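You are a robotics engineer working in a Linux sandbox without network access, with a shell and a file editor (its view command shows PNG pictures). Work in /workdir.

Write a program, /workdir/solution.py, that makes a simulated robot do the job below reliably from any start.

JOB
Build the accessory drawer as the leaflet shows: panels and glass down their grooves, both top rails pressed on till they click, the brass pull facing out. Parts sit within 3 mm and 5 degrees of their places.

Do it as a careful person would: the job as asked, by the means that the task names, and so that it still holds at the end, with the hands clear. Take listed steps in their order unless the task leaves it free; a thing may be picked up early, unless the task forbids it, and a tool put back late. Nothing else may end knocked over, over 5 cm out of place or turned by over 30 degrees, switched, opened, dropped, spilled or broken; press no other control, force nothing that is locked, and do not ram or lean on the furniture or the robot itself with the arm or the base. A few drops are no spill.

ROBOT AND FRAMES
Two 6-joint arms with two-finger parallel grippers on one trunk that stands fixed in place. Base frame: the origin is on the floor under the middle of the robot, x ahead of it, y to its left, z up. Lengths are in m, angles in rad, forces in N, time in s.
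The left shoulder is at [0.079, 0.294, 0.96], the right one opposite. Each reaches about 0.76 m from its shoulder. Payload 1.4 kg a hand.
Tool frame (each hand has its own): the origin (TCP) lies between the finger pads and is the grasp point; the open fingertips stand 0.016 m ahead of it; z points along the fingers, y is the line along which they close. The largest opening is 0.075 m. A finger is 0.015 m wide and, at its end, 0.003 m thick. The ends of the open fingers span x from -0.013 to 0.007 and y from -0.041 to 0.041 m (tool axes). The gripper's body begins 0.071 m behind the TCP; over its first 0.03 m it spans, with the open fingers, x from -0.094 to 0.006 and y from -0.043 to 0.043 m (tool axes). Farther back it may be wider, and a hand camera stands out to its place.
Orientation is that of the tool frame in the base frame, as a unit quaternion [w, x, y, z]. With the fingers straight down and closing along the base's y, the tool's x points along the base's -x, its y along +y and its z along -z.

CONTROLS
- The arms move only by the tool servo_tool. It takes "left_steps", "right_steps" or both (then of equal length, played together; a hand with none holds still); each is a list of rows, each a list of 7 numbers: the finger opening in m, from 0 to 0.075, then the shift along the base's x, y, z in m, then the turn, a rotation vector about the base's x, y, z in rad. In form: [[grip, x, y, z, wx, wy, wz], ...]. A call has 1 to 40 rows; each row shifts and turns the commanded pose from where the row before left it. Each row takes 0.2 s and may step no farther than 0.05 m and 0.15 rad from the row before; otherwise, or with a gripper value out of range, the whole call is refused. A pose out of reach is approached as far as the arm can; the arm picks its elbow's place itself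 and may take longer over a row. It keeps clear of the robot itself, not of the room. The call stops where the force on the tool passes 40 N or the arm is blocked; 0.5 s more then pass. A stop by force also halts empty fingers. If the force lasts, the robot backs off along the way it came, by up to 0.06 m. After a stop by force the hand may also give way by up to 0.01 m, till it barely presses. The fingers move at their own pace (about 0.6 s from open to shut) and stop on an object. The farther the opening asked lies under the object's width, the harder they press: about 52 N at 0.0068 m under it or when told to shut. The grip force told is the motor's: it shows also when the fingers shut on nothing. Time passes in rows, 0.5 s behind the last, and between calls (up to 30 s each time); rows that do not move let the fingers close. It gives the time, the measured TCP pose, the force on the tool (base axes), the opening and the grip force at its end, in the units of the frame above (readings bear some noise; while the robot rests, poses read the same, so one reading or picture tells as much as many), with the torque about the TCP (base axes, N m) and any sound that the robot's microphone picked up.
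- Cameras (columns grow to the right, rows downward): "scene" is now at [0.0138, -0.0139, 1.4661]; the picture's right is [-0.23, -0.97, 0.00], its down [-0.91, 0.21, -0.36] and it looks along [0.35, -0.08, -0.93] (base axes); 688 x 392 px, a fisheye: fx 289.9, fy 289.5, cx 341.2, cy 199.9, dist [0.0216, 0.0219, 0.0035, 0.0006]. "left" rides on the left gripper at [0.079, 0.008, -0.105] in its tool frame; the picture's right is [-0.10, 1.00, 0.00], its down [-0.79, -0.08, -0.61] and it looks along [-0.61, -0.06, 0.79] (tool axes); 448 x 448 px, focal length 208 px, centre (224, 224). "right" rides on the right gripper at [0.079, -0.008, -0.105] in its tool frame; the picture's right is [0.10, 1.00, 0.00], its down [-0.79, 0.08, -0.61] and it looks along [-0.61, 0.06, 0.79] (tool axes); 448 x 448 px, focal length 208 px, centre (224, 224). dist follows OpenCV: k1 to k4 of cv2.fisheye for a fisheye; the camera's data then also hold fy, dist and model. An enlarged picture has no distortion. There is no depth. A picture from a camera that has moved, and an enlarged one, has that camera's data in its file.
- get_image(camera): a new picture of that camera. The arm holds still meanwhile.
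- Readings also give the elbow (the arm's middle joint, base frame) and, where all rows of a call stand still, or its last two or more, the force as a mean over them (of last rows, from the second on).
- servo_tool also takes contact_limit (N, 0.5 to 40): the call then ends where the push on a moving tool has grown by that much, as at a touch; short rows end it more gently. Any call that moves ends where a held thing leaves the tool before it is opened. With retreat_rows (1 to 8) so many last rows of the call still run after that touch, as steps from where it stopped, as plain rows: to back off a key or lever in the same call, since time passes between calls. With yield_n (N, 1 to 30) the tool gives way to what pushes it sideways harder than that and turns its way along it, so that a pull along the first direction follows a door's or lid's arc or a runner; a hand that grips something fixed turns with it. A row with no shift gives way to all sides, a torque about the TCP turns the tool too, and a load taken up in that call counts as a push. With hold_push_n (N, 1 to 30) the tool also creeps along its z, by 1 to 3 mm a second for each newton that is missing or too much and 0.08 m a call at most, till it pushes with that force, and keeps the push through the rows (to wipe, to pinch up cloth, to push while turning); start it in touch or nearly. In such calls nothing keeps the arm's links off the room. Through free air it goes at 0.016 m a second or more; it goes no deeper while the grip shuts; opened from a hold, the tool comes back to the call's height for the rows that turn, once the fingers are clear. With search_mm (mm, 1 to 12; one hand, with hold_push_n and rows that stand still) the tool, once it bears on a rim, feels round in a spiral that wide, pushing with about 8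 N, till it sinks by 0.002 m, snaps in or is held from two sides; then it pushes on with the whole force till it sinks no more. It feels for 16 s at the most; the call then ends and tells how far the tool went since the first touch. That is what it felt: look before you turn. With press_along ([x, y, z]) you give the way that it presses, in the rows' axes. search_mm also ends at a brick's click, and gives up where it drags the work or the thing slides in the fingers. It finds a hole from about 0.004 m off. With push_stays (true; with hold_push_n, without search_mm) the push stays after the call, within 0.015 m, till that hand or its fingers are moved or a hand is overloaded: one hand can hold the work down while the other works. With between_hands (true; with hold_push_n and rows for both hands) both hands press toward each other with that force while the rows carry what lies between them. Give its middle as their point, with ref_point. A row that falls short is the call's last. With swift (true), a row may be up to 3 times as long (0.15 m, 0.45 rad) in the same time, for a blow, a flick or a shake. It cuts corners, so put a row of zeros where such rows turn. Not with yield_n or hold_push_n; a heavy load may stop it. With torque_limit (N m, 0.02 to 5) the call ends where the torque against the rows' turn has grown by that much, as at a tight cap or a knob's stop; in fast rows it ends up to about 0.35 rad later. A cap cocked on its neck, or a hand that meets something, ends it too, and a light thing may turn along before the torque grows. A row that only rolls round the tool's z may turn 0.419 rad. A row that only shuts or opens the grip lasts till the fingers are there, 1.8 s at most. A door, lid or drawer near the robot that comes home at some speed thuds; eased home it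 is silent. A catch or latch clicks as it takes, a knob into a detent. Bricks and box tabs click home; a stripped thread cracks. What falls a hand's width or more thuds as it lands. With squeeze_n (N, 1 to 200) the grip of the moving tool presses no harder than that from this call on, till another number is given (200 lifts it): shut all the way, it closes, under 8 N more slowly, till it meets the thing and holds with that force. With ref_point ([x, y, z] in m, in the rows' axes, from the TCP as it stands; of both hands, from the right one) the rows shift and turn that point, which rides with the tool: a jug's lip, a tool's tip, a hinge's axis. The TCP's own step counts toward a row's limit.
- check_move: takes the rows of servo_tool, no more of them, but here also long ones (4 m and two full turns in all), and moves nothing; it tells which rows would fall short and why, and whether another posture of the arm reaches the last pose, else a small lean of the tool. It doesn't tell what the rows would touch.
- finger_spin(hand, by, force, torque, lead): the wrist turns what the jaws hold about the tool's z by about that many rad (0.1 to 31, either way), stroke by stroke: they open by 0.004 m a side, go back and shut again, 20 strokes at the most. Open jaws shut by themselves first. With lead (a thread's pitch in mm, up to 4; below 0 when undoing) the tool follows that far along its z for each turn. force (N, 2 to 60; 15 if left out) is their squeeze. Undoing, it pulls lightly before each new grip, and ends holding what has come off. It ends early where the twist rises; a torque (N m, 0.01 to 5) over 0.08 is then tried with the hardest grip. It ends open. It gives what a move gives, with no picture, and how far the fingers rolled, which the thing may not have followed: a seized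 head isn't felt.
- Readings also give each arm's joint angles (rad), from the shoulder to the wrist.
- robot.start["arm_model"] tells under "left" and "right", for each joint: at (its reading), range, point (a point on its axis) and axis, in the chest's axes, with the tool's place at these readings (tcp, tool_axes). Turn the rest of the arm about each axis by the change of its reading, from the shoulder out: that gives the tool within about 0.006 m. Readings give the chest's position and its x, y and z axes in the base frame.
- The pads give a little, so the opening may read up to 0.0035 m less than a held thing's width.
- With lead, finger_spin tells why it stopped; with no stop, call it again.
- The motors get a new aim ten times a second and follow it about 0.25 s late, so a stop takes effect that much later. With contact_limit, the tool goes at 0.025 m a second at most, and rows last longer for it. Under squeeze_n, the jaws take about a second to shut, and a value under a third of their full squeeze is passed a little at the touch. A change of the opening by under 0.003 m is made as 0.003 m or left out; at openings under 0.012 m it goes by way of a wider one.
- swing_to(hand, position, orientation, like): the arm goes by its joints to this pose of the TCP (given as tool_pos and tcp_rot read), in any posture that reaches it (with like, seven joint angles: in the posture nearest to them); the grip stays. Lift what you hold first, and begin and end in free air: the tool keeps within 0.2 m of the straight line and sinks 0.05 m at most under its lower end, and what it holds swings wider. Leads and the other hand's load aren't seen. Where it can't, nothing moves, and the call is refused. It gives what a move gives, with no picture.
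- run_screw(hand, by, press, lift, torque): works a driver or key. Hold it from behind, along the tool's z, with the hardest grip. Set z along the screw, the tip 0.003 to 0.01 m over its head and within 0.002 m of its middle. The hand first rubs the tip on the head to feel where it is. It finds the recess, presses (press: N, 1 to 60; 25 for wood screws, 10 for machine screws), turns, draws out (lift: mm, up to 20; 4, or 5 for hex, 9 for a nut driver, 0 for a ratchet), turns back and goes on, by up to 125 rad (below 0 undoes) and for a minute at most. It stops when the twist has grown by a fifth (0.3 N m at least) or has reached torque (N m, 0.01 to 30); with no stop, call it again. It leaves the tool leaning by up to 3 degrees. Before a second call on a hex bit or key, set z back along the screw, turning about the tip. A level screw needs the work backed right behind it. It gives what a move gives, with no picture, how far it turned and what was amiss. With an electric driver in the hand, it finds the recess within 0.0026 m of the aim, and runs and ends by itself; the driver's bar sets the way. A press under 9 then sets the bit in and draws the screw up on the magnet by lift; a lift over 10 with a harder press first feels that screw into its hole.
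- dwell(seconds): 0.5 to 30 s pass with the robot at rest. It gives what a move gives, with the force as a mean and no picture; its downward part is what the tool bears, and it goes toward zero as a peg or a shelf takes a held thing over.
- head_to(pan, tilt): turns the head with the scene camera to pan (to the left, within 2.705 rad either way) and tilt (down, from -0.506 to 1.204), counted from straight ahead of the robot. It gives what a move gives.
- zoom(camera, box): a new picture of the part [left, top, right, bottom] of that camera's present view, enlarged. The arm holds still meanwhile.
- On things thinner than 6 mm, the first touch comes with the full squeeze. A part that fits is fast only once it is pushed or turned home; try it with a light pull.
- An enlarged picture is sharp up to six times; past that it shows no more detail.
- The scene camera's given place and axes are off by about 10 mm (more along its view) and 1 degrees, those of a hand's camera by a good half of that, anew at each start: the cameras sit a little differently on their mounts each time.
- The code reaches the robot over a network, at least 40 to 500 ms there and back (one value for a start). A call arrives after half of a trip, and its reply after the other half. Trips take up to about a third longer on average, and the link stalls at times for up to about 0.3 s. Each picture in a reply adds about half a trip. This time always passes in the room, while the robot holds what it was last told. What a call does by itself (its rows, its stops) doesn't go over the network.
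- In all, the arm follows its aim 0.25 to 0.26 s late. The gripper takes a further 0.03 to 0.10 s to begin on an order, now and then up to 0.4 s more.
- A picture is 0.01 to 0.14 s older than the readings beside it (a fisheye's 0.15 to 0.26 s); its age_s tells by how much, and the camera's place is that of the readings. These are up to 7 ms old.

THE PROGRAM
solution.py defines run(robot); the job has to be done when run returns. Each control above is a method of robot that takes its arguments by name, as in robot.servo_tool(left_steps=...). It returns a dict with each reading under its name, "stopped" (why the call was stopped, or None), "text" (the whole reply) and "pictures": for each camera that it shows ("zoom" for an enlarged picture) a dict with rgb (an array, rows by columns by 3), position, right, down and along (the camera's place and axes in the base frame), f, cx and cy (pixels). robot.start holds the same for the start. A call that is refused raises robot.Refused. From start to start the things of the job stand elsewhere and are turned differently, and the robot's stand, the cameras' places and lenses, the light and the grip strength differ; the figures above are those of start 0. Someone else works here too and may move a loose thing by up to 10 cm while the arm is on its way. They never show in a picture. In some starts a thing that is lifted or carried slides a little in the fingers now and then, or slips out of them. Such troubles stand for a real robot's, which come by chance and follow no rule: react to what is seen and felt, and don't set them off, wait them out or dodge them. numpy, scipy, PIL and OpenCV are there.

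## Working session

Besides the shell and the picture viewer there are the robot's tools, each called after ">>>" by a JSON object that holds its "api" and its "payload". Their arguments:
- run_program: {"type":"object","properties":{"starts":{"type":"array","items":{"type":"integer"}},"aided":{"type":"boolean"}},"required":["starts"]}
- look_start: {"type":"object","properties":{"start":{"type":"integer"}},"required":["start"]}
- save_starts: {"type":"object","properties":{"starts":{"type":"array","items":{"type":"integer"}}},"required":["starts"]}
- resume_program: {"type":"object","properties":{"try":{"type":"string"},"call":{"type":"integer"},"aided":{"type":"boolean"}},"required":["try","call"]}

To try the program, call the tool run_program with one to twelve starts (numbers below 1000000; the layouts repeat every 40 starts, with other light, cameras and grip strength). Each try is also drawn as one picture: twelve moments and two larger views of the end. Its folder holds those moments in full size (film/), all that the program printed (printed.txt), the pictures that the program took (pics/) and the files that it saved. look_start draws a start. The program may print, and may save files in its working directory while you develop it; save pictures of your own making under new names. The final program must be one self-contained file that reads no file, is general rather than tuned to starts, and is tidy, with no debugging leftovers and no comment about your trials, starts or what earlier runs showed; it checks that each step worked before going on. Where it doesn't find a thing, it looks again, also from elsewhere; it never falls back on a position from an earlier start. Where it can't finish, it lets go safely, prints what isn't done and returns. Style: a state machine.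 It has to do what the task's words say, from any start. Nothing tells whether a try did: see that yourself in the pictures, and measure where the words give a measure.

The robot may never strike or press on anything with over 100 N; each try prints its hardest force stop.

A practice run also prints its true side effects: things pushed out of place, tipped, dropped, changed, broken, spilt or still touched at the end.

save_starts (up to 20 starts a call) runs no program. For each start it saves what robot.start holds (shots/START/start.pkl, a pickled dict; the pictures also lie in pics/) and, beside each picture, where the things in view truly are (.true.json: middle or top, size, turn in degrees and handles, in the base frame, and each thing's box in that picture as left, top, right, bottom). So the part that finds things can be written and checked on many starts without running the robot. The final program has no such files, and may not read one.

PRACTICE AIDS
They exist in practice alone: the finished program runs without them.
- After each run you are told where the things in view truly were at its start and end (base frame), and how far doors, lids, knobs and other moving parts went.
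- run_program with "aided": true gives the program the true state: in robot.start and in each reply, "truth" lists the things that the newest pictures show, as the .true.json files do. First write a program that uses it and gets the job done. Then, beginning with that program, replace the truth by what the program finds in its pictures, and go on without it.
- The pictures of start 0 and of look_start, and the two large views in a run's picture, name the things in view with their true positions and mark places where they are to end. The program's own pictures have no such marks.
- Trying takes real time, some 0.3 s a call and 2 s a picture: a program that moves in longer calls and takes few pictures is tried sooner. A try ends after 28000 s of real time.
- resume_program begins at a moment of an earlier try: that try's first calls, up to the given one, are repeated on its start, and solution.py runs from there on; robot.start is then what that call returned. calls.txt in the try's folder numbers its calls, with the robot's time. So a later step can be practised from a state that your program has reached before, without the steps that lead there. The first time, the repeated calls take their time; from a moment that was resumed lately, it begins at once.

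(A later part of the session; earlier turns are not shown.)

>>> {"api": "run_program", "payload": {"starts": [18,19,20,21,22,23,24,25,26,27], "aided": true}}

```text
start 18: the program ran to its end; ended at 684 s after 508 calls; force stops 0; side effects: none; picture: runs/020_start18/film.png
truly, at the start (base frame, m): drawer floor middle [0.46, -0.16, 0.796], turned -1.0 degrees; side panel middle [0.464, 0.108, 0.784], turned -91.0 degrees; side panel middle [0.465, 0.173, 0.784], turned -91.0 degrees; back panel middle [0.426, -0.387, 0.784], turned -1.0 degrees; glass pane middle [0.427, -0.322, 0.784], turned -1.0 degrees; brass pull middle [0.25, 0.186, 0.75], turned -109.0 degrees; top rail middle [0.462, 0.308, 0.757], turned 33.0 degrees; top rail middle [0.384, -0.535, 0.754], turned 149.0 degrees; grey work board middle [0.431, -0.107, 0.752], turned -91.0 degrees
truly, at the end (base frame, m): drawer floor middle [0.375, -0.103, 0.796], turned -31.0 degrees; side panel middle [0.494, -0.174, 0.8], turned -31.0 degrees; side panel middle [0.255, -0.032, 0.8], turned 149.0 degrees; back panel middle [0.426, -0.018, 0.8], turned -31.0 degrees; glass pane middle [0.323, -0.188, 0.8], turned -31.0 degrees; brass pull middle [0.32, -0.194, 0.824], turned -31.0 degrees; top rail middle [0.255, -0.032, 0.842], turned -31.0 degrees; top rail middle [0.494, -0.174, 0.842], turned -31.0 degrees
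The drawer is built.

start 19: the program ran to its end; ended at 1285 s after 694 calls; force stops 0; side effects: none; picture: runs/020_start19/film.png
truly, at the start (base frame, m): drawer floor middle [0.497, -0.111, 0.796], turned 106.0 degrees; side panel middle [0.504, 0.095, 0.784], turned -91.0 degrees; side panel middle [0.505, 0.16, 0.784], turned -91.0 degrees; back panel middle [0.467, -0.399, 0.784], turned -1.0 degrees; glass pane middle [0.468, -0.334, 0.784], turned -1.0 degrees; brass pull middle [0.368, 0.12, 0.756], turned 59.0 degrees; top rail middle [0.543, 0.3, 0.754], turned 123.0 degrees; top rail middle [0.416, -0.476, 0.762], turned -113.0 degrees; grey work board middle [0.471, -0.119, 0.752], turned -91.0 degrees
truly, at the end (base frame, m): drawer floor middle [0.471, -0.038, 0.796], turned -135.0 degrees; side panel middle [0.567, 0.061, 0.8], turned 45.0 degrees; side panel middle [0.372, -0.137, 0.8], turned 45.0 degrees; back panel middle [0.542, -0.107, 0.8], turned -135.0 degrees; glass pane middle [0.4, 0.032, 0.8], turned 45.0 degrees; brass pull middle [0.284, 0.208, 0.756], turned 95.0 degrees; top rail middle [0.438, 0.349, 0.754], turned 131.0 degrees; top rail middle [0.468, -0.439, 0.759], turned -105.0 degrees
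drag: the drawer does not follow the hand
grasp: the fingers did not shut squarely on the glass pane
lift: the drawer is not where it was seen
regain: the drawer is not where it was seen
regain: the drawer is not where it was seen
regain: the drawer is not where it was seen
regain: the drawer is not where it was seen
regain: the drawer is not where it was seen
regain: the drawer is not where it was seen
regain: the drawer is not where it was seen
Not done: first top rail, second top rail, brass pull.

start 20: the program ran to its end; ended at 665 s after 489 calls; force stops 0; side effects: none; picture: runs/020_start20/film.png
truly, at the start (base frame, m): drawer floor middle [0.432, -0.065, 0.796], turned 12.0 degrees; side panel middle [0.466, 0.107, 0.784], turned -90.0 degrees; side panel middle [0.466, 0.172, 0.784], turned -90.0 degrees; back panel middle [0.439, -0.388, 0.784], turned 0.0 degrees; glass pane middle [0.439, -0.323, 0.784], turned 0.0 degrees; brass pull middle [0.357, 0.296, 0.756], turned 14.0 degrees; top rail middle [0.435, 0.247, 0.762], turned -90.0 degrees; top rail middle [0.437, -0.533, 0.754], turned -25.0 degrees; grey work board middle [0.437, -0.108, 0.752], turned -90.0 degrees
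truly, at the end (base frame, m): drawer floor middle [0.389, -0.108, 0.796], turned -102.0 degrees; side panel middle [0.361, -0.244, 0.8], turned -102.0 degrees; side panel middle [0.419, 0.027, 0.8], turned -102.0 degrees; back panel middle [0.487, -0.128, 0.8], turned 78.0 degrees; glass pane middle [0.292, -0.088, 0.8], turned 78.0 degrees; brass pull middle [0.285, -0.087, 0.824], turned -102.0 degrees; top rail middle [0.418, 0.028, 0.842], turned -102.0 degrees; top rail middle [0.36, -0.244, 0.842], turned -102.0 degrees
The drawer is built.

start 21: the program ran to its end; ended at 733 s after 530 calls; force stops 0; side effects: none; picture: runs/020_start21/film.png
truly, at the start (base frame, m): drawer floor middle [0.496, -0.225, 0.796], turned 3.0 degrees; side panel middle [0.503, 0.036, 0.784], turned -89.0 degrees; side panel middle [0.503, 0.101, 0.784], turned -89.0 degrees; back panel middle [0.478, -0.46, 0.784], turned 1.0 degrees; glass pane middle [0.477, -0.395, 0.784], turned 1.0 degrees; brass pull middle [0.354, 0.122, 0.756], turned 135.0 degrees; top rail middle [0.487, 0.238, 0.754], turned -111.0 degrees; top rail middle [0.488, -0.604, 0.754], turned 88.0 degrees; grey work board middle [0.475, -0.18, 0.752], turned -89.0 degrees
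truly, at the end (base frame, m): drawer floor middle [0.426, -0.18, 0.796], turned 153.0 degrees; side panel middle [0.55, -0.243, 0.8], turned -26.0 degrees; side panel middle [0.302, -0.119, 0.8], turned 153.0 degrees; back panel middle [0.382, -0.269, 0.8], turned -27.0 degrees; glass pane middle [0.472, -0.092, 0.8], turned -27.0 degrees; brass pull middle [0.474, -0.085, 0.824], turned 153.0 degrees; top rail middle [0.302, -0.118, 0.842], turned 153.0 degrees; top rail middle [0.551, -0.242, 0.842], turned 153.0 degrees
The drawer is built.

start 22: the program ran to its end; ended at 738 s after 481 calls; force stops 0; side effects: none; picture: runs/020_start22/film.png
truly, at the start (base frame, m): drawer floor middle [0.434, -0.01, 0.796], turned -90.0 degrees; side panel middle [0.462, 0.205, 0.784], turned -90.0 degrees; side panel middle [0.462, 0.27, 0.784], turned -90.0 degrees; back panel middle [0.436, -0.29, 0.784], turned 0.0 degrees; glass pane middle [0.436, -0.225, 0.784], turned 0.0 degrees; brass pull middle [0.278, 0.302, 0.756], turned 168.0 degrees; top rail middle [0.451, 0.427, 0.754], turned 3.0 degrees; top rail middle [0.412, -0.4, 0.758], turned -94.0 degrees; grey work board middle [0.434, -0.01, 0.752], turned -90.0 degrees
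truly, at the end (base frame, m): drawer floor middle [0.385, -0.012, 0.796], turned -126.0 degrees; side panel middle [0.304, -0.124, 0.8], turned -126.0 degrees; side panel middle [0.467, 0.1, 0.8], turned -126.0 degrees; back panel middle [0.466, -0.069, 0.8], turned 54.0 degrees; glass pane middle [0.304, 0.045, 0.8], turned 54.0 degrees; brass pull middle [0.298, 0.049, 0.824], turned -126.0 degrees; top rail middle [0.466, 0.101, 0.842], turned -125.0 degrees; top rail middle [0.304, -0.125, 0.842], turned -126.0 degrees
The drawer is built.

start 23: the program ran to its end; ended at 574 s after 481 calls; force stops 0; side effects: none; picture: runs/020_start23/film.png
truly, at the start (base frame, m): drawer floor middle [0.495, -0.009, 0.796], turned 175.0 degrees; side panel middle [0.518, 0.247, 0.784], turned -90.0 degrees; side panel middle [0.518, 0.312, 0.784], turned -90.0 degrees; back panel middle [0.485, -0.248, 0.784], turned 0.0 degrees; glass pane middle [0.485, -0.183, 0.784], turned 0.0 degrees; brass pull middle [0.369, 0.343, 0.756], turned -179.0 degrees; top rail middle [0.494, 0.456, 0.756], turned -124.0 degrees; top rail middle [0.5, -0.384, 0.754], turned 89.0 degrees; grey work board middle [0.486, 0.032, 0.752], turned -90.0 degrees
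truly, at the end (base frame, m): drawer floor middle [0.434, 0.036, 0.796], turned -129.0 degrees; side panel middle [0.346, -0.071, 0.8], turned -129.0 degrees; side panel middle [0.523, 0.143, 0.8], turned -129.0 degrees; back panel middle [0.511, -0.027, 0.8], turned 51.0 degrees; glass pane middle [0.357, 0.098, 0.8], turned 51.0 degrees; brass pull middle [0.351, 0.102, 0.824], turned -129.0 degrees; top rail middle [0.522, 0.143, 0.842], turned -129.0 degrees; top rail middle [0.346, -0.072, 0.842], turned 51.0 degrees
The drawer is built.

start 24: the program ran to its end; ended at 632 s after 483 calls; force stops 0; side effects: none; picture: runs/020_start24/film.png
truly, at the start (base frame, m): drawer floor middle [0.418, -0.06, 0.796], turned 14.0 degrees; side panel middle [0.455, 0.125, 0.784], turned -90.0 degrees; side panel middle [0.455, 0.19, 0.784], turned -90.0 degrees; back panel middle [0.425, -0.37, 0.784], turned 0.0 degrees; glass pane middle [0.425, -0.305, 0.784], turned 0.0 degrees; brass pull middle [0.261, 0.211, 0.756], turned -166.0 degrees; top rail middle [0.425, 0.265, 0.762], turned -90.0 degrees; top rail middle [0.468, -0.504, 0.754], turned -94.0 degrees; grey work board middle [0.425, -0.09, 0.752], turned -90.0 degrees
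truly, at the end (base frame, m): drawer floor middle [0.375, -0.089, 0.796], turned -131.0 degrees; side panel middle [0.285, -0.196, 0.8], turned -131.0 degrees; side panel middle [0.466, 0.015, 0.8], turned -131.0 degrees; back panel middle [0.451, -0.153, 0.8], turned 50.0 degrees; glass pane middle [0.299, -0.025, 0.8], turned 49.0 degrees; brass pull middle [0.294, -0.021, 0.824], turned -131.0 degrees; top rail middle [0.466, 0.016, 0.842], turned -131.0 degrees; top rail middle [0.285, -0.195, 0.842], turned -131.0 degrees
The drawer is built.

start 25: the program ran to its end; ended at 348 s after 213 calls; force stops 0; side effects: none; picture: runs/020_start25/film.png
truly, at the start (base frame, m): drawer floor middle [0.565, 0.006, 0.796], turned -82.0 degrees; side panel middle [0.555, 0.226, 0.784], turned -90.0 degrees; side panel middle [0.556, 0.291, 0.784], turned -90.0 degrees; back panel middle [0.521, -0.269, 0.784], turned 0.0 degrees; glass pane middle [0.521, -0.204, 0.784], turned 0.0 degrees; brass pull middle [0.498, 0.428, 0.756], turned 4.0 degrees; top rail middle [0.526, 0.366, 0.762], turned -90.0 degrees; top rail middle [0.468, -0.366, 0.762], turned 55.0 degrees; grey work board middle [0.523, 0.011, 0.752], turned -90.0 degrees
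truly, at the end (base frame, m): drawer floor middle [0.565, 0.006, 0.796], turned -82.0 degrees; side panel middle [0.555, 0.226, 0.784], turned -90.0 degrees; side panel middle [0.556, 0.291, 0.784], turned -90.0 degrees; back panel middle [0.521, -0.269, 0.784], turned 0.0 degrees; glass pane middle [0.521, -0.204, 0.784], turned 0.0 degrees; brass pull middle [0.498, 0.428, 0.756], turned 4.0 degrees; top rail middle [0.526, 0.366, 0.762], turned -90.0 degrees; top rail middle [0.468, -0.366, 0.762], turned 55.0 degrees
grasp: the fingers did not shut squarely on the brass pull
grasp: the fingers did not shut squarely on the brass pull
grasp: the fingers did not shut squarely on the brass pull
approach: the brass pull is not where it was seen
grasp: the fingers did not shut squarely on the brass pull
descend: the brass pull has moved
approach: the brass pull is not where it was seen
grasp: the fingers did not shut squarely on the brass pull
Not done: back panel, first side panel, second side panel, glass pane, first top rail, second top rail, brass pull.

start 26: the program ran to its end; ended at 910 s after 538 calls; force stops 0; side effects: none; picture: runs/020_start26/film.png
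truly, at the start (base frame, m): drawer floor middle [0.38, -0.172, 0.796], turned 160.0 degrees; side panel middle [0.408, 0.076, 0.784], turned -91.0 degrees; side panel middle [0.409, 0.141, 0.784], turned -91.0 degrees; back panel middle [0.366, -0.419, 0.784], turned -1.0 degrees; glass pane middle [0.367, -0.354, 0.784], turned -1.0 degrees; brass pull middle [0.238, 0.204, 0.756], turned -174.0 degrees; top rail middle [0.459, 0.275, 0.754], turned 89.0 degrees; top rail middle [0.315, -0.569, 0.754], turned -11.0 degrees; grey work board middle [0.372, -0.139, 0.752], turned -91.0 degrees
truly, at the end (base frame, m): drawer floor middle [0.38, -0.172, 0.796], turned 160.0 degrees; side panel middle [0.51, -0.221, 0.8], turned -20.0 degrees; side panel middle [0.249, -0.125, 0.8], turned 159.0 degrees; back panel middle [0.345, -0.264, 0.8], turned -20.0 degrees; glass pane middle [0.414, -0.079, 0.8], turned -20.0 degrees; brass pull middle [0.263, 0.271, 0.756], turned 86.0 degrees; top rail middle [0.249, -0.124, 0.842], turned -20.0 degrees; top rail middle [0.51, -0.22, 0.842], turned 160.0 degrees
descend: the brass pull has moved
descend: the fingers do not get round the brass pull
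grasp: the fingers did not shut squarely on the brass pull
descend: the fingers do not get round the brass pull
plan: no hand can bring the brass pull to its place
grasp: the fingers did not shut squarely on the brass pull
grasp: the fingers did not shut squarely on the brass pull
grasp: the fingers did not shut squarely on the brass pull
Not done: brass pull.

start 27: the program ran to its end; ended at 743 s after 485 calls; force stops 0; side effects: none; picture: runs/020_start27/film.png
truly, at the start (base frame, m): drawer floor middle [0.518, -0.14, 0.796], turned -166.0 degrees; side panel middle [0.555, 0.125, 0.784], turned -90.0 degrees; side panel middle [0.555, 0.19, 0.784], turned -90.0 degrees; back panel middle [0.525, -0.37, 0.784], turned 0.0 degrees; glass pane middle [0.525, -0.305, 0.784], turned 0.0 degrees; brass pull middle [0.411, 0.125, 0.756], turned -118.0 degrees; top rail middle [0.617, 0.293, 0.76], turned 130.0 degrees; top rail middle [0.479, -0.475, 0.759], turned -88.0 degrees
truly, at the end (base frame, m): drawer floor middle [0.475, -0.096, 0.796], turned -137.0 degrees; side panel middle [0.374, -0.192, 0.8], turned -137.0 degrees; side panel middle [0.577, -0.002, 0.8], turned -137.0 degrees; back panel middle [0.543, -0.168, 0.8], turned 43.0 degrees; glass pane middle [0.406, -0.024, 0.8], turned 43.0 degrees; brass pull middle [0.402, -0.019, 0.824], turned -137.0 degrees; top rail middle [0.576, -0.001, 0.842], turned 43.0 degrees; top rail middle [0.373, -0.191, 0.842], turned -137.0 degrees
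The drawer is built.
```

```bash
cd /workdir && wc -l src/*.py && ls runs | tail -20
```

```text
  344 src/a_geom.py
  382 src/b_vision.py
  185 src/c_arm.py
  404 src/d_world.py
  117 src/e_move.py
  305 src/f_plan.py
  293 src/g_job.py
 2030 total
018_start6
018_start9
019_start1
019_start12
019_start13
019_start14
019_start15
019_start16
019_start17
019_start18
020_start18
020_start19
020_start20
020_start21
020_start22
020_start23
020_start24
020_start25
020_start26
020_start27
```

```bash
cd /workdir && cat src/a_geom.py src/b_vision.py
```

```text
"""Builds the accessory drawer: back, sides, glass, top rails, brass pull.

Every part has an edge model that is fitted to the pictures of the head and hand
cameras. A part is carried to just above its place, steered in by sight from two
sides, lowered, and checked again after the hand has left it.
"""
from functools import cached_property
from itertools import cycle, islice, product

import cv2
import numpy as np
from scipy.optimize import least_squares
from scipy.spatial.transform import Rotation

MM = 0.001
DEG = np.pi / 180
HANDS = ('left', 'right')
BOARD_TOP = 0.748


# ---------------------------------------------------------------- poses

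def rot(vector):
    return cv2.Rodrigues(np.asarray(vector, float).reshape(3))[0]


def rot_x(angle):
    return rot([angle, 0, 0])


def rot_y(angle):
    return rot([0, angle, 0])


def rot_z(angle):
    return rot([0, 0, angle])


def rotvec(matrix):
    return Rotation.from_matrix(matrix).as_rotvec()


def pose(turn=np.eye(3), place=(0, 0, 0)):
    out = np.eye(4)
    out[:3, :3] = turn
    out[:3, 3] = place
    return out


def shift(x=0.0, y=0.0, z=0.0):
    return pose(place=(x, y, z))


def spot(x, y, z, yaw=0):
    """A level pose, from millimetres and degrees."""
    return pose(rot_z(yaw * DEG), np.array([x, y, z]) * MM)


def raised(frames, height):
    return shift(z=height) @ frames


def flat_pose(x, y, yaw, z=BOARD_TOP):
    return pose(rot_z(yaw), (x, y, z))


def inv(frame):
    return np.linalg.inv(frame)


def from_twist(twist):
    return pose(rot(twist[:3]), twist[3:])


def to_twist(frame):
    return np.r_[rotvec(frame[:3, :3]), frame[:3, 3]]


def twist_map(frame):
    """Takes a small twist of the parent to the same twist in this frame's own axes."""
    lever = np.eye(6)
    lever[3:, :3] = np.cross(np.eye(3), frame[:3, 3]).T
    return np.kron(np.eye(2), frame[:3, :3].T) @ lever


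def between(start, end, share):
    return start @ from_twist(share * to_twist(inv(start) @ end))


def apply(frame, points):
    return points @ np.swapaxes(frame[..., :3, :3], -1, -2) + frame[..., None, :3, 3]


def yaw_of(frame):
    return np.arctan2(frame[..., 1, 0], frame[..., 0, 0])


def near(one, other, degrees, millimetres):
    twist = to_twist(inv(one) @ other)
    return norm(twist[:3]) < degrees * DEG and norm(twist[3:]) < millimetres * MM


def norm(vectors):
    return np.linalg.norm(vectors, axis=-1)


def spread(degrees, millimetres):
    """Covariance of a pose from its standard deviations about and along its axes."""
    deviations = np.r_[np.ones(3) * degrees * DEG, np.ones(3) * millimetres * MM]
    return np.diag(deviations ** 2 + 1e-14)


def tool_turn(yaw, lean):
    """Fingers down, leaning by `lean` toward the heading `yaw`."""
    return rot_z(yaw) @ rot_y(np.pi - lean)


# ---------------------------------------------------------------- shapes (in mm)

def rectangle(x0, x1, y0, y1, z):
    return [(x0, y0, z), (x1, y0, z), (x1, y1, z), (x0, y1, z)]


def block(x0, x1, y0, y1, z0, z1):
    return np.array(rectangle(x0, x1, y0, y1, z0) + rectangle(x0, x1, y0, y1, z1), float)


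def chain(points):
    return list(zip(points[:-1], points[1:]))


def loop(points):
    return chain(list(points) + [points[0]])


def prism_lines(near, far):
    return loop(near) + loop(far) + list(zip(near, far))


def block_lines(corners):
    return prism_lines(corners[:4], corners[4:])


def points_along(lines, step):
    """Points on the lines, the lines' directions there, and a rank to thin them by."""
    lines = np.array(lines, float).reshape(-1, 2, 3)
    way = lines[:, 1] - lines[:, 0]
    counts = np.ceil(norm(way) / step).astype(int)
    line = np.repeat(np.arange(len(lines)), counts)
    index = np.arange(len(line))
    share = (index - (np.cumsum(counts) - counts)[line] + 0.5) / counts[line]
    return ((lines[line, 0] + way[line] * share[:, None]) * MM,
            way[line] / norm(way[line])[:, None], index * 0.618034 % 1)


class Shape:
    """Convex blocks that hide and obstruct, and the edges that show in pictures."""
    FACES = np.array([(0, 1, 2), (4, 5, 6), (0, 1, 5), (1, 2, 6), (2, 3, 7), (3, 0, 4)])

    def __init__(self, blocks, lines=(), tint=None, clear=False, coarse=8):
        self.corners = np.array(blocks, float) * MM
        a, b, c = np.moveaxis(self.corners[:, self.FACES], 2, 0)
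        normal = np.cross(b - a, c - a)
        outward = np.sign((normal * (a - self.corners.mean(1, keepdims=True))).sum(2))
        normal *= (outward / norm(normal))[..., None]
        self.planes = np.concatenate([normal, -(normal * a).sum(2, keepdims=True)], 2)
        self.points, self.tangents, self.rank = points_along(lines, 1)
        every = self.corners.reshape(-1, 3)
        ribs = points_along([line for b in blocks for line in block_lines(b)], coarse)[0]
        self.hull = np.unique(np.vstack([ribs, every]).round(4), axis=0)
        self.half = every.max(0)
        self.box = block(*np.c_[every.min(0), every.max(0)].ravel())
        self.tint = tint
        self.clear = clear


GREEN = np.array([-60.0, 60.0, 0.0])
AMBER = np.array([15.0, 0.0, -15.0])
DARK = np.array([-15.0, -15.0, -15.0])
FLOOR_TOP, POST_TOP, PIN_TOP, PANEL_HALF, RACK_TOP = 16, 88, 97, 35.6, 13.6
HOLES = (-104, 104)


def post_parts(groove):
    """Blocks and lines of a corner post, measured inward from the drawer's corner."""
    side, lead, mouth = 4.4, 1.5, POST_TOP - 5
    blocks = [block(9, 13, 4, 8, POST_TOP, PIN_TOP)]
    for extra, top in ((0, mouth), (lead, POST_TOP)):
        a, b = side + extra, groove + extra
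        blocks += [block(0, 16.4 - extra, 0, 16.4 - extra, 1, top), block(0, 22, 0, 11 - b, 1, top),
                   block(0, 11 - a, 0, 22, 1, top), block(11 + a, 22, 11 + b, 22, 1, top)]
    a, b, core = side + lead, groove + lead, 16.4 - lead
    outline = [(0, 0), (22, 0), (22, 11 - b), (core, 11 - b), (core, core), (11 - a, core), (11 - a, 22), (0, 22)]
    lines = loop([(x, y, POST_TOP) for x, y in outline]) + loop(rectangle(11 + a, 22, 11 + b, 22, POST_TOP))
    lines += [((x, y, FLOOR_TOP), (x, y, POST_TOP)) for x in (0, 22) for y in (0, 22)]
    for s in (-1, 1):
        lines += [((22, 11 + s * groove, FLOOR_TOP), (22, 11 + s * groove, mouth)),
                  ((11 + s * side, 22, FLOOR_TOP), (11 + s * side, 22, mouth))]
    return np.array(blocks), np.array(lines, float)


def drawer_shape():
    blocks = [block(-149.8, 149.8, -109.8, 109.8, 0, FLOOR_TOP - 0.2)]
    lines = loop(blocks[0][4:]) + loop(rectangle(-149.8, 149.8, -109.8, 109.8, 0.7))
    lines += loop(rectangle(-126, 126, -86, 86, FLOOR_TOP + 0.4))
    for sy, groove in ((1, 4.4), (-1, 2.3)):
        for sx in (1, -1):
            for whole, piece in zip((blocks, lines), post_parts(groove)):
                whole += list(piece * [-sx, -sy, 1] + [150 * sx, 110 * sy, 0])
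    return Shape(blocks, lines)


def board_shape():
    fittings = [block(-278, -222, -138, -134, 0, 16)]
    for x, half, places in ((215, 2, (-90, 90)), (280, 4, (-90, 90)), (-215, 4, (-30, 90)), (-280, 4, (-30, 90))):
        fittings += [block(x + s * (half + 0.8), x + s * (half + 6.6), y - 7.8, y + 7.8, 0, RACK_TOP)
                     for y in places for s in (-1, 1)]
    fittings += [block(x - 19.8, x + 19.8, y - 6.8, y + 6.8, 0, 8) for x in (-355, 355) for y in (-60, 60)]
    lines = loop(rectangle(-437.5, 437.5, -167.5, 167.5, 0.2)) + [line for b in fittings for line in block_lines(b)]
    return Shape([block(-440, 440, -170, 170, -8, 0)] + fittings, lines, coarse=50)


def table_shape():
    return Shape([block(140, 1200, -1200, 1200, 600, 740)], coarse=500)


def trunk_shape():
    return Shape([block(-200, 150, -430, 430, 600, 872), block(-100, 70, -80, 80, 872, 1400)], coarse=500)


def backdrop_shape():
    """The clothes and the leaflet behind the board."""
    return Shape([block(-500, 500, 195, 600, -8, 87), block(190, 700, 225, 600, -8, 260)], coarse=500)


def panel_shape(half):
    body = block(-half, half, -4, 4, -PANEL_HALF, PANEL_HALF)
    lines = [line for y in (-4, 4) for s in (-1, 1) for line in (
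        ((2 - half, y, s * PANEL_HALF), (half - 2, y, s * PANEL_HALF)),
        ((s * half, y, 2 - PANEL_HALF), (s * half, y, PANEL_HALF - 2)))]
    return Shape([body], lines + lines[1::2])


def glass_shape():
    top, notch = PANEL_HALF, PANEL_HALF - 6
    outline = [(-133, -top), (133, -top), (133, top), (27.5, top),
               (24.5, notch), (-24.5, notch), (-27.5, top), (-133, top)]
    blocks = [block(-133, 133, -2, 2, -top, notch)] + [block(27.5 * s, 133 * s, -2, 2, 0, top) for s in (-1, 1)]
    return Shape(blocks, prism_lines(*([(x, y, z) for x, z in outline] for y in (-2, 2))), GREEN, clear=True)


def rail_shape():
    body = block(-109.9, 109.9, -10.9, 10.9, -5.9, 5.9)
    lines = block_lines(body)
    lines += [line for line in lines if line[0][0] == line[1][0]]
    for x in HOLES:
        for z in (-6, 6):
            lines += loop([(x + 3.3 * np.cos(a), 3.3 * np.sin(a), z) for a in np.arange(24) * np.pi / 12]) * 6
    return Shape([body], lines, AMBER)


def pull_shape():
    outline = [(-12.4, -4.7), (-12.25, 8.75), (12.25, 8.75), (12.4, -9), (10.9, -9), (9.2, -6.6), (9.2, 5.4),
               (4.6, 5.4), (4.6, -6.6), (2.9, -9), (1.2, -9), (1.2, 5.4), (-9.5, 5.4), (-9.5, -4.7)]
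    near, far = ([(x, y, z) for y, z in outline] for x in (-24, 24))
    blocks = [block(-24, 24, y0, y1, z, 9) for y0, y1, z in (
        (-12.5, 12.5, 5.4), (-12.5, -9.5, -4.7), (1.2, 4.6, -6.6), (9.2, 12.5, -6.6), (1.2, 2.9, -9), (10.9, 12.5, -9))]
    return Shape(blocks, loop(near) + loop(far) + list(zip(near[:4], far[:4])), AMBER)


def finger_shape(side):
    levels = [(15.8, -5, 2.6), (4, -16, 4.7), (-11.3, -25.8, 7.45), (-41, -45, 19.8), (-55, -100, 25), (-70, -100, 25)]
    cuts = [rectangle(back, 6, 0, side * thick, z) for z, back, thick in levels]
    outline = [(6, side * thick, z) for z, _, thick in levels[3::-1]] + [(6, 0, 15.8)]
    outline += [(back, 0, z) for z, back, _ in levels[:4]]
    return Shape([np.array(a + b, float) for a, b in chain(cuts)], chain(outline), DARK, coarse=12)


def palm_shape():
    return Shape([block(-100, 7, -50, 50, -94, -65), block(-72, -16, -28, 28, -195, -94),
                  block(-16, 82, -14, 14, -128, -117)], coarse=20)


class Body:
    """A frame whose pose is estimated, perhaps riding on another and with a shape."""

    def __init__(self, shape=None, parent=None, frame=np.eye(4)):
        self.shape = shape
        self.parent = parent
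        self.expect(frame, spread(0, 0))

    def expect(self, frame, cov):
        """Set what is believed of the pose before the next pictures are fitted."""
        self.local = self.prior = frame
        self.cov = self.prior_cov = cov

    def loosen(self, cov):
        self.expect(self.local, self.cov + cov)

    def attach(self, parent):
        frame = self.world if parent is None else inv(parent.world) @ self.world
        self.parent = parent
        self.expect(frame, self.cov)

    def rides_on(self, other):
        return self is other or (self.parent is not None and self.parent.rides_on(other))

    @property
    def world(self):
        return self.local if self.parent is None else self.parent.world @ self.local

    @property
    def box(self):
        return apply(self.world, self.shape.box)

    @property
    def blocks(self):
        return apply(self.world, self.shape.corners)

    @property
    def hull(self):
        return apply(self.world, self.shape.hull)

    @property
    def planes(self):
        return self.shape.planes @ inv(self.world)


def clearance(points, bodies, margins=0.0, enough=0.05):
    """Least distance, beyond their margins, of each set of points (..., n, 3) from the bodies."""
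    flat = points.reshape(-1, 3).astype(np.float32)
    least = np.full(len(flat), enough, np.float32)
    for body in bodies:
        box = body.box
        close = np.flatnonzero(((flat > box.min(0) - enough) & (flat < box.max(0) + enough)).all(1))
        if len(close):
            spots = flat[close].T
            found = least[close]
            for planes in body.planes.astype(np.float32):
                found = np.minimum(found, (planes[:, :3] @ spots + planes[:, 3:]).max(0))
            least[close] = found
    return (least.reshape(points.shape[:-1]) - margins).min(-1)


# ---------------------------------------------------------------- fitting edge models

def to_pixels(lens, points):
    """Pixel centres of points given in a camera's frame."""
    x, y, z = np.moveaxis(points, -1, 0)
    if lens.get('model') == 'fisheye':
        radius = np.hypot(x, y) + 1e-12
        angle = np.arctan2(radius, z)
        scale = angle * np.polyval([*lens['dist'][::-1], 1], angle ** 2) / radius
    else:
        scale = 1 / np.maximum(z, 1e-3)
    return np.stack([lens['cx'] - 0.5 + lens['f'] * x * scale,
                     lens['cy'] - 0.5 + lens.get('fy', lens['f']) * y * scale], -1)


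def told_pose(picture):
    u, _, v = np.linalg.svd(np.c_[picture['right'], picture['down'], picture['along']])
    return pose(u @ v, picture['position'])


def sample(image, pixels):
    pixels = pixels.astype(np.float32)
    return cv2.remap(image, pixels[..., 0], pixels[..., 1], cv2.INTER_LINEAR, borderMode=cv2.BORDER_REPLICATE)


def ray_hits(eye, points, planes, reach=1.0, shrink=0.3 * MM):
    """Whether the rays from the eye through the points enter a block before `reach`."""
    hit = np.zeros(len(points), bool)
    rays = (points - eye).T.astype(np.float32)
    for faces in planes:
        rate = faces[:, :3].astype(np.float32) @ rays + np.float32(1e-12)
        at = -(faces[:, :3] @ eye + faces[:, 3] + shrink).astype(np.float32)[:, None] / rate
        enter = np.where(rate < 0, at, 0).max(0)
        hit |= enter < np.minimum(np.where(rate > 0, at, reach).min(0), reach)
    return hit


class View:
    """One picture and the camera that took it."""

    def __init__(self, picture, camera):
        self.lens = picture
        self.camera = camera
        self.image = cv2.GaussianBlur(np.asarray(picture['rgb'], np.float32), (0, 0), 0.8)
        self.size = np.array(self.image.shape[1::-1])
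        self.slopes = [cv2.Scharr(self.image, -1, dx, 1 - dx) / 32 for dx in (1, 0)]
        lit = self.image[::3, ::3].max(2) < 250
        self.grain = 0.5 + 2 * np.median(np.r_[norm(self.slopes[0][::3, ::3])[lit], 0.5])

    def project(self, points):
        local = apply(inv(self.camera.world), points)
        return to_pixels(self.lens, local), local[..., 2]

    def frames(self, pixels, depth):
        return (depth > 0.03) & (pixels > 3).all(-1) & (pixels < self.size - 4).all(-1)

    def blocks_in_sight(self, bodies):
        found = [np.zeros((0, 6, 4))]
        for body in bodies:
            pixels, depth = self.project(body.blocks)
            outside = (pixels < 0).all(1).any(1) | (pixels > self.size).all(1).any(1) | (depth < 0).all(1)
            found.append(body.planes[~outside])
        return np.concatenate(found)
< truncated lines 408-450 >
...""
        gx, gy = self.slopes
        doubled = (gx * gx - gy * gy + 2j * gx * gy).sum(2)
        way = 20 * np.sqrt(doubled)
        edges = cv2.Canny(way.real.astype(np.int16), way.imag.astype(np.int16), 25 * self.grain, 50 * self.grain, L2gradient=True) > 0
        facing = np.angle(cv2.blur(doubled.real, (3, 3)) + 1j * cv2.blur(doubled.imag, (3, 3)))
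        maps = []
        for k in range(8):
            mask = edges & (np.cos(facing - np.float32(k * np.pi / 4)) > 0.8)
            labels = cv2.distanceTransformWithLabels(np.uint8(~mask), cv2.DIST_L2, 5, labelType=cv2.DIST_LABEL_PIXEL)[1]
            labels[[0, -1]] = labels[:, [0, -1]] = 0
            maps.append(np.complex64(np.r_[1e4, np.argwhere(mask) @ [1j, 1]])[labels])
        return np.array(maps)

    def to_edge(self, spots, facing):
        """The way from each spot to the nearest edge that faces as given; pixels are complex numbers here."""
        x, y = (np.clip(part + 0.5, 0, size - 1).astype(int) for part, size in zip((spots.real, spots.imag), self.size))
        return self.nearest_edges[facing, y, x] - spots

    def covers(self, body, pixels):
        lens, frame = self.lens, self.camera.world
        rays = np.c_[(pixels + 0.5 - [lens['cx'], lens['cy']]) / lens['f'], np.ones(len(pixels))]
        return ray_hits(frame[:3, 3], apply(frame, rays), body.planes, 5.0, 0.0)


class Fit:
    """Moves uncertain poses until the edges of the bodies lie on those in the views.

    A guess is a change of all unknown poses, counted in their standard deviations.
    """
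    TRUST = 0.15

    def __init__(self, views, bodies, unknowns, scenery):
        self.views, self.bodies, self.unknowns, self.scenery = views, bodies, unknowns, scenery
        self.roots = [np.linalg.cholesky(u.prior_cov) for u in unknowns]
        self.size = 6 * len(unknowns)
        self.random = np.random.default_rng(0)
        self.labels = np.zeros((0, 2), int)
        self.matched = np.zeros(0)

    @property
    def moved(self):
        return np.concatenate([np.linalg.solve(root, to_twist(inv(u.prior) @ u.local))
                               for u, root in zip(self.unknowns, self.roots)])

    def move(self, guess):
        for unknown, root, own in zip(self.unknowns, self.roots, guess.reshape(-1, 6)):
            unknown.local = unknown.prior @ from_twist(root @ own)

    def support(self, bodies=None, views=None):
        """Share of the edge points that found an edge."""
        chosen = (np.isin(self.labels[:, 0], [self.views.index(view) for view in views or self.views])
                  & np.isin(self.labels[:, 1], [self.bodies.index(body) for body in bodies or self.bodies]))
        return self.matched[chosen].sum() / (chosen.sum() + 3)

    def merit(self):
        return self.support() - 0.001 * (self.moved ** 2).sum()

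    def refine(self, *widths):
        for width in (*widths, 0.0, 0.0):
            self.improve(width)
        return self

    def search(self, enough=0.9):
        """Settle on the nearest good fit; if it leaves much unexplained, try farther ones."""
        merit, best = self.refine(1.0, 0.25).merit(), self.moved
        if merit > enough:
            return self
        self.move(np.zeros(self.size))
        for width in (1.0, 0.5, 0.5):
            before = merit
            for guess in self.leaps(width):
                self.move(guess)
                if self.refine(0.25, 0.08).merit() > merit:
                    merit, best = self.merit(), self.moved
            self.move(best)
            if merit > enough or (width < 1 and merit < before + 0.02):
                break
        return self.refine()

    def slope(self, view, body, points, directions):
        """How far the points go along these directions in the picture for each part of a guess."""
        frame = view.camera.world
        local = apply(inv(frame), points)
        zoom = view.lens['f'] / local[:, 2]
        rate = np.c_[directions, -(directions * local[:, :2]).sum(1) / local[:, 2]] * zoom[:, None] @ frame[:3, :3].T
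        columns = []
        for unknown, root in zip(self.unknowns, self.roots):
            sign = body.rides_on(unknown) * 1.0 - view.camera.rides_on(unknown)
            pull = rate @ unknown.world[:3, :3]
            columns.append(sign * np.c_[np.cross(apply(inv(unknown.world), points), pull), pull] @ root)
        return np.hstack(columns), np.hypot(0.7, 0.2 * MM * zoom)

    def gather(self, step, most, columns_of):
        """For all edge points: their slope across the edge, their slack, and the given columns."""
        found = {}
        for (v, view), (b, body) in product(enumerate(self.views), enumerate(self.bodies)):
            points, pixels, normals = view.edge_points(body, self.scenery, step, most)
            if len(points):
                slope, slack = self.slope(view, body, points, normals)
                found[v, b] = (slope, slack, *columns_of(view, body, points, pixels, normals, norm(slope), slack))
        self.labels = np.repeat(list(found), [len(rows[0]) for rows in found.values()], 0).reshape(-1, 2)
        self.matched = np.zeros(len(self.labels))
        return [np.concatenate(column).astype(np.float32) for column in zip(*found.values())]

    def scatter(self, count):
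        return self.random.normal(size=(count, self.size)) * self.random.uniform(0.4, 1.5, (count, 1))

    def pulled(self, guesses, slope, grip, miss):
        """The guesses after one step toward edges that hold each point with `grip` and lie `miss` away."""
        exact = slope.astype(float)
        products = (exact[:, :, None] * exact[:, None]).reshape(len(slope), -1)
        stiffness = self.TRUST * (grip @ products).reshape(-1, self.size, self.size) + np.eye(self.size)
        force = self.TRUST * (grip * miss) @ exact - guesses
        return guesses + np.linalg.solve(stiffness, force[..., None])[..., 0], stiffness

    def best_of(self, guesses, scores, count):
        return guesses[np.argsort((guesses ** 2).sum(1) - 4 * self.TRUST * scores)[:count]]

    def improve(self, width):
        """Look for edges across the model's edges, `width` standard deviations wide, and move onto them."""
        def columns_of(view, body, points, pixels, normals, sway, slack):
            return view.edges_near(body, pixels, normals, np.minimum(3 * width * sway + 4 * slack, 150), 6 if width else 2)

        columns = self.gather(*((7, 150) if width else (4, 400)), columns_of)
        if not columns:
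            return
        slope, slack, offset, weight = columns
        offset, weight = offset.T[:, None].copy(), weight.T[:, None].copy()
        start = self.moved

        def closeness(guesses, blur, rows=slice(None)):
            scale = np.hypot(slack[rows], np.float32(blur * width) * norm(slope[rows]))
            miss = offset[..., rows] - (guesses - start).astype(np.float32) @ slope[rows].T
            return 1 / (1 + (miss / scale) ** 2), miss, scale

        def scores(guesses, blur, stride=1):
            rows = slice(None, None, stride)
            return (weight[..., rows] * closeness(guesses, blur, rows)[0]).max(0).sum(1) * stride

        guesses = start[None]
        if width:
            tries = start + width * self.scatter(3000)
            guesses = np.vstack([guesses, self.best_of(tries, scores(tries, 0.15, len(slope) // 200 + 1), 60)])
        for blur, count in ((0.2, 61), (0.15, 61), (0.1, 40), (0.07, 24), (0.05, 16), (0.03, 12), (0.02, 8), (0.01, 1)):
            close, miss, scale = closeness(guesses, blur)
            grip = weight * (close / scale) ** 2 + 1e-12
            guesses, stiffness = self.pulled(guesses, slope, grip.sum(0), (grip * miss).sum(0) / grip.sum(0))
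            guesses = self.best_of(guesses, scores(guesses, blur), count)
        self.matched = ((abs(closeness(guesses, 0)[1]) < 1.6 * slack) & (weight > 0.15)).any(0)[0]
        self.move(guesses[0])
        cov = inv(stiffness[0])
        for k, (unknown, root) in enumerate(zip(self.unknowns, self.roots)):
            unknown.cov = root @ cov[6 * k:6 * k + 6, 6 * k:6 * k + 6] @ root.T

    def leaps(self, width):
        """A few unlike guesses, from all that the doubts allow, that bring the model near edges of its own direction."""
        def columns_of(view, body, points, pixels, normals, sway, slack):
            ways = [self.slope(view, body, points, np.tile(axis, (len(points), 1)))[0] for axis in np.eye(2)]
            return pixels, normals, np.stack(ways, 1)

        start = self.moved
        columns = self.gather(9, 110 // len(self.views), columns_of)
        if not columns:
            return []
        slope, slack, pixels, normals, ways = columns
        facing = np.round(np.arctan2(normals[:, 1], normals[:, 0]) * 8 / np.pi).astype(int) % 8
        shares = [self.labels[:, 0] == v for v in range(len(self.views))]
        pixels, normals = pixels @ np.complex64([1, 1j]), normals @ np.complex64([1, -1j])
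        ways = ways.reshape(-1, self.size).T

        def closeness(guesses, blur):
            spots = pixels + ((guesses - start).astype(np.float32) @ ways).view(np.complex64)
            gaps = np.hstack([view.to_edge(spots[:, own], facing[own]) for view, own in zip(self.views, shares)])
            scale = np.hypot(1.5 * slack, np.float32(blur * width) * norm(slope))
            return 1 / (1 + (gaps.real ** 2 + gaps.imag ** 2) / scale ** 2), gaps, scale

        def best(guesses, blur, count):
            scores = np.concatenate([closeness(some, blur)[0].sum(1) for some in np.array_split(guesses, 8)])
            return self.best_of(guesses, 4 * scores, count)

        def unlike(guesses, count):
            shifts, kept = guesses @ (slope / slack[:, None]).T, []
            while len(guesses) and len(kept) < count:
                kept.append(guesses[0])
                far = ((shifts - shifts[0]) ** 2).mean(1) > 9
                guesses, shifts = guesses[far], shifts[far]
            return np.array(kept)

        leaders, tries = start[None], start + width * self.scatter(6000)
        for _ in range(3):
            guesses = best(tries, 0.15, 200)
            for blur in (0.3, 0.2, 0.2, 0.15, 0.1, 0.1, 0.05):
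                close, gaps, scale = closeness(guesses, blur)
                guesses = self.pulled(guesses, slope, 4 * (close / scale) ** 2, (gaps * normals).real)[0]
            leaders = unlike(best(np.vstack([leaders, guesses]), 0.0, None), 10)
            tries = np.repeat(leaders, 200, 0) + 0.5 * width * self.scatter(200 * len(leaders))
        return leaders[:3]


class Plan:
    """Pictures laid onto a level plane, to search a whole area for an outline."""

    def __init__(self, views, height, area, cell):
        self.xs, self.ys = (np.arange(low, high, cell) for low, high in area)
        self.cell, self.height = cell, height
        grid = np.stack(np.meshgrid(self.xs, self.ys, [height], indexing='ij'), -1)[:, :, 0]
        self.colour = np.zeros(grid.shape, np.float32)
        self.slopes = np.zeros((2, *grid.shape), np.float32)
        inside = np.full(grid.shape[:2], 3.0)
        for view in views:
            pixels, depth = view.project(grid)
            blur = max(0.3, 0.4 * cell * view.lens['f'] / np.median(depth))
            colour = sample(cv2.GaussianBlur(view.image, (0, 0), blur), pixels)
            border = np.minimum(pixels, view.size - pixels).min(2)
            better = (border > inside) & (depth > 0)
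            inside[better], self.colour[better] = border[better], colour[better]
            for axis in (0, 1):
                self.slopes[axis][better] = cv2.Scharr(np.log(colour + 20), -1, axis, 1 - axis)[better] / 32

    def blank(self, eye, blocks):
        """Wipe out what the eye sees of these blocks."""
        mask = np.zeros(self.colour.shape[:2], np.uint8)
        for corners in blocks:
            shadow = eye + (corners - eye) * (self.height - eye[2]) / (corners[:, 2:] - eye[2])
            cells = (shadow[:, 1::-1] - [self.ys[0], self.xs[0]]) / self.cell
            cv2.fillConvexPoly(mask, cv2.convexHull(np.round(cells).astype(np.int32)), 1)
        self.slopes[:, cv2.dilate(mask, np.ones((3, 3), np.uint8)) > 0] = 0

    def edge_maps(self, tint):
        """For sixteen outward directions, how much each cell looks like such a border."""
        maps = []
        for angle in np.arange(16) * np.pi / 8:
            across = self.slopes[0] * np.cos(angle) + self.slopes[1] * np.sin(angle)
            lengthwise = norm(self.slopes[1] * np.cos(angle) - self.slopes[0] * np.sin(angle))
            edge = norm(across) ** 2 / (norm(across) ** 2 + 0.07 ** 2 + 6 * lengthwise ** 2)
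            edge *= 0.75 - 0.25 * np.tanh(across @ tint)
            maps.append(cv2.GaussianBlur(edge.astype(np.float32), (0, 0), 0.7))
        return maps

    def hole_map(self):
        """How much each cell looks like a small dark spot, or lies near one."""
        light = np.log(self.colour[..., 0] + 20)
        ring = np.round(5 * MM / self.cell * np.array([rot_z(a)[:2, 0] for a in np.arange(8) * np.pi / 4]))
        depth = np.min([np.roll(light, step, (0, 1)) for step in ring.astype(int)], 0) - light
        depth *= self.slopes.any((0, 3))
        return cv2.GaussianBlur(cv2.dilate(np.clip(3 * depth, 0, 1), np.ones((3, 3))), (0, 0), 1)

    def find(self, half, tint, yaws, count, holes=()):
        """Best places (x, y, yaw) of a rectangle whose sides show, and end at its corners."""
        probes = [(np.array([x, 0, 0]), None, 5) for x in holes]
        for side, (depth, span) in enumerate([half, half[::-1]] * 2):
            turn, weight = rot_z(side * np.pi / 2), np.sqrt(span)
            inner = np.linspace(-0.85, 0.85, int(1.5 * weight) + 1) * span
            probes += [(turn @ [depth, at, 0], 4 * side, weight / len(inner)) for at in inner]
            probes += [(turn @ [depth, s * (span + beyond), 0], 4 * side, -weight / 10)
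                       for s in (-1, 1) for beyond in (10, 20)]
        pad = int((np.hypot(*half) + 30) * MM / self.cell)
        maps = [np.pad(m, pad) for m in self.edge_maps(tint) + [self.hole_map()]]
        rows, columns = self.colour.shape[:2]
        best, best_yaw = np.zeros((2, rows, columns), np.float32)
        for yaw in yaws:
            score, turn = np.zeros((rows, columns), np.float32), rot_z(yaw) * MM / self.cell
            for point, facing, weight in probes:
                i, j = np.round((turn @ point)[:2]).astype(int) + pad
                layer = maps[-1 if facing is None else (facing + round(yaw * 8 / np.pi)) % 16]
                score += np.float32(weight) * layer[i:i + rows, j:j + columns]
            best_yaw[score > best] = yaw
            best = np.maximum(best, score)
        places = []
        for _ in range(count):
            i, j = np.unravel_index(best.argmax(), best.shape)
            places.append((self.xs[i], self.ys[j], best_yaw[i, j]))
            cv2.circle(best, (int(j), int(i)), int(0.02 / self.cell), 0, -1)
        return places
```

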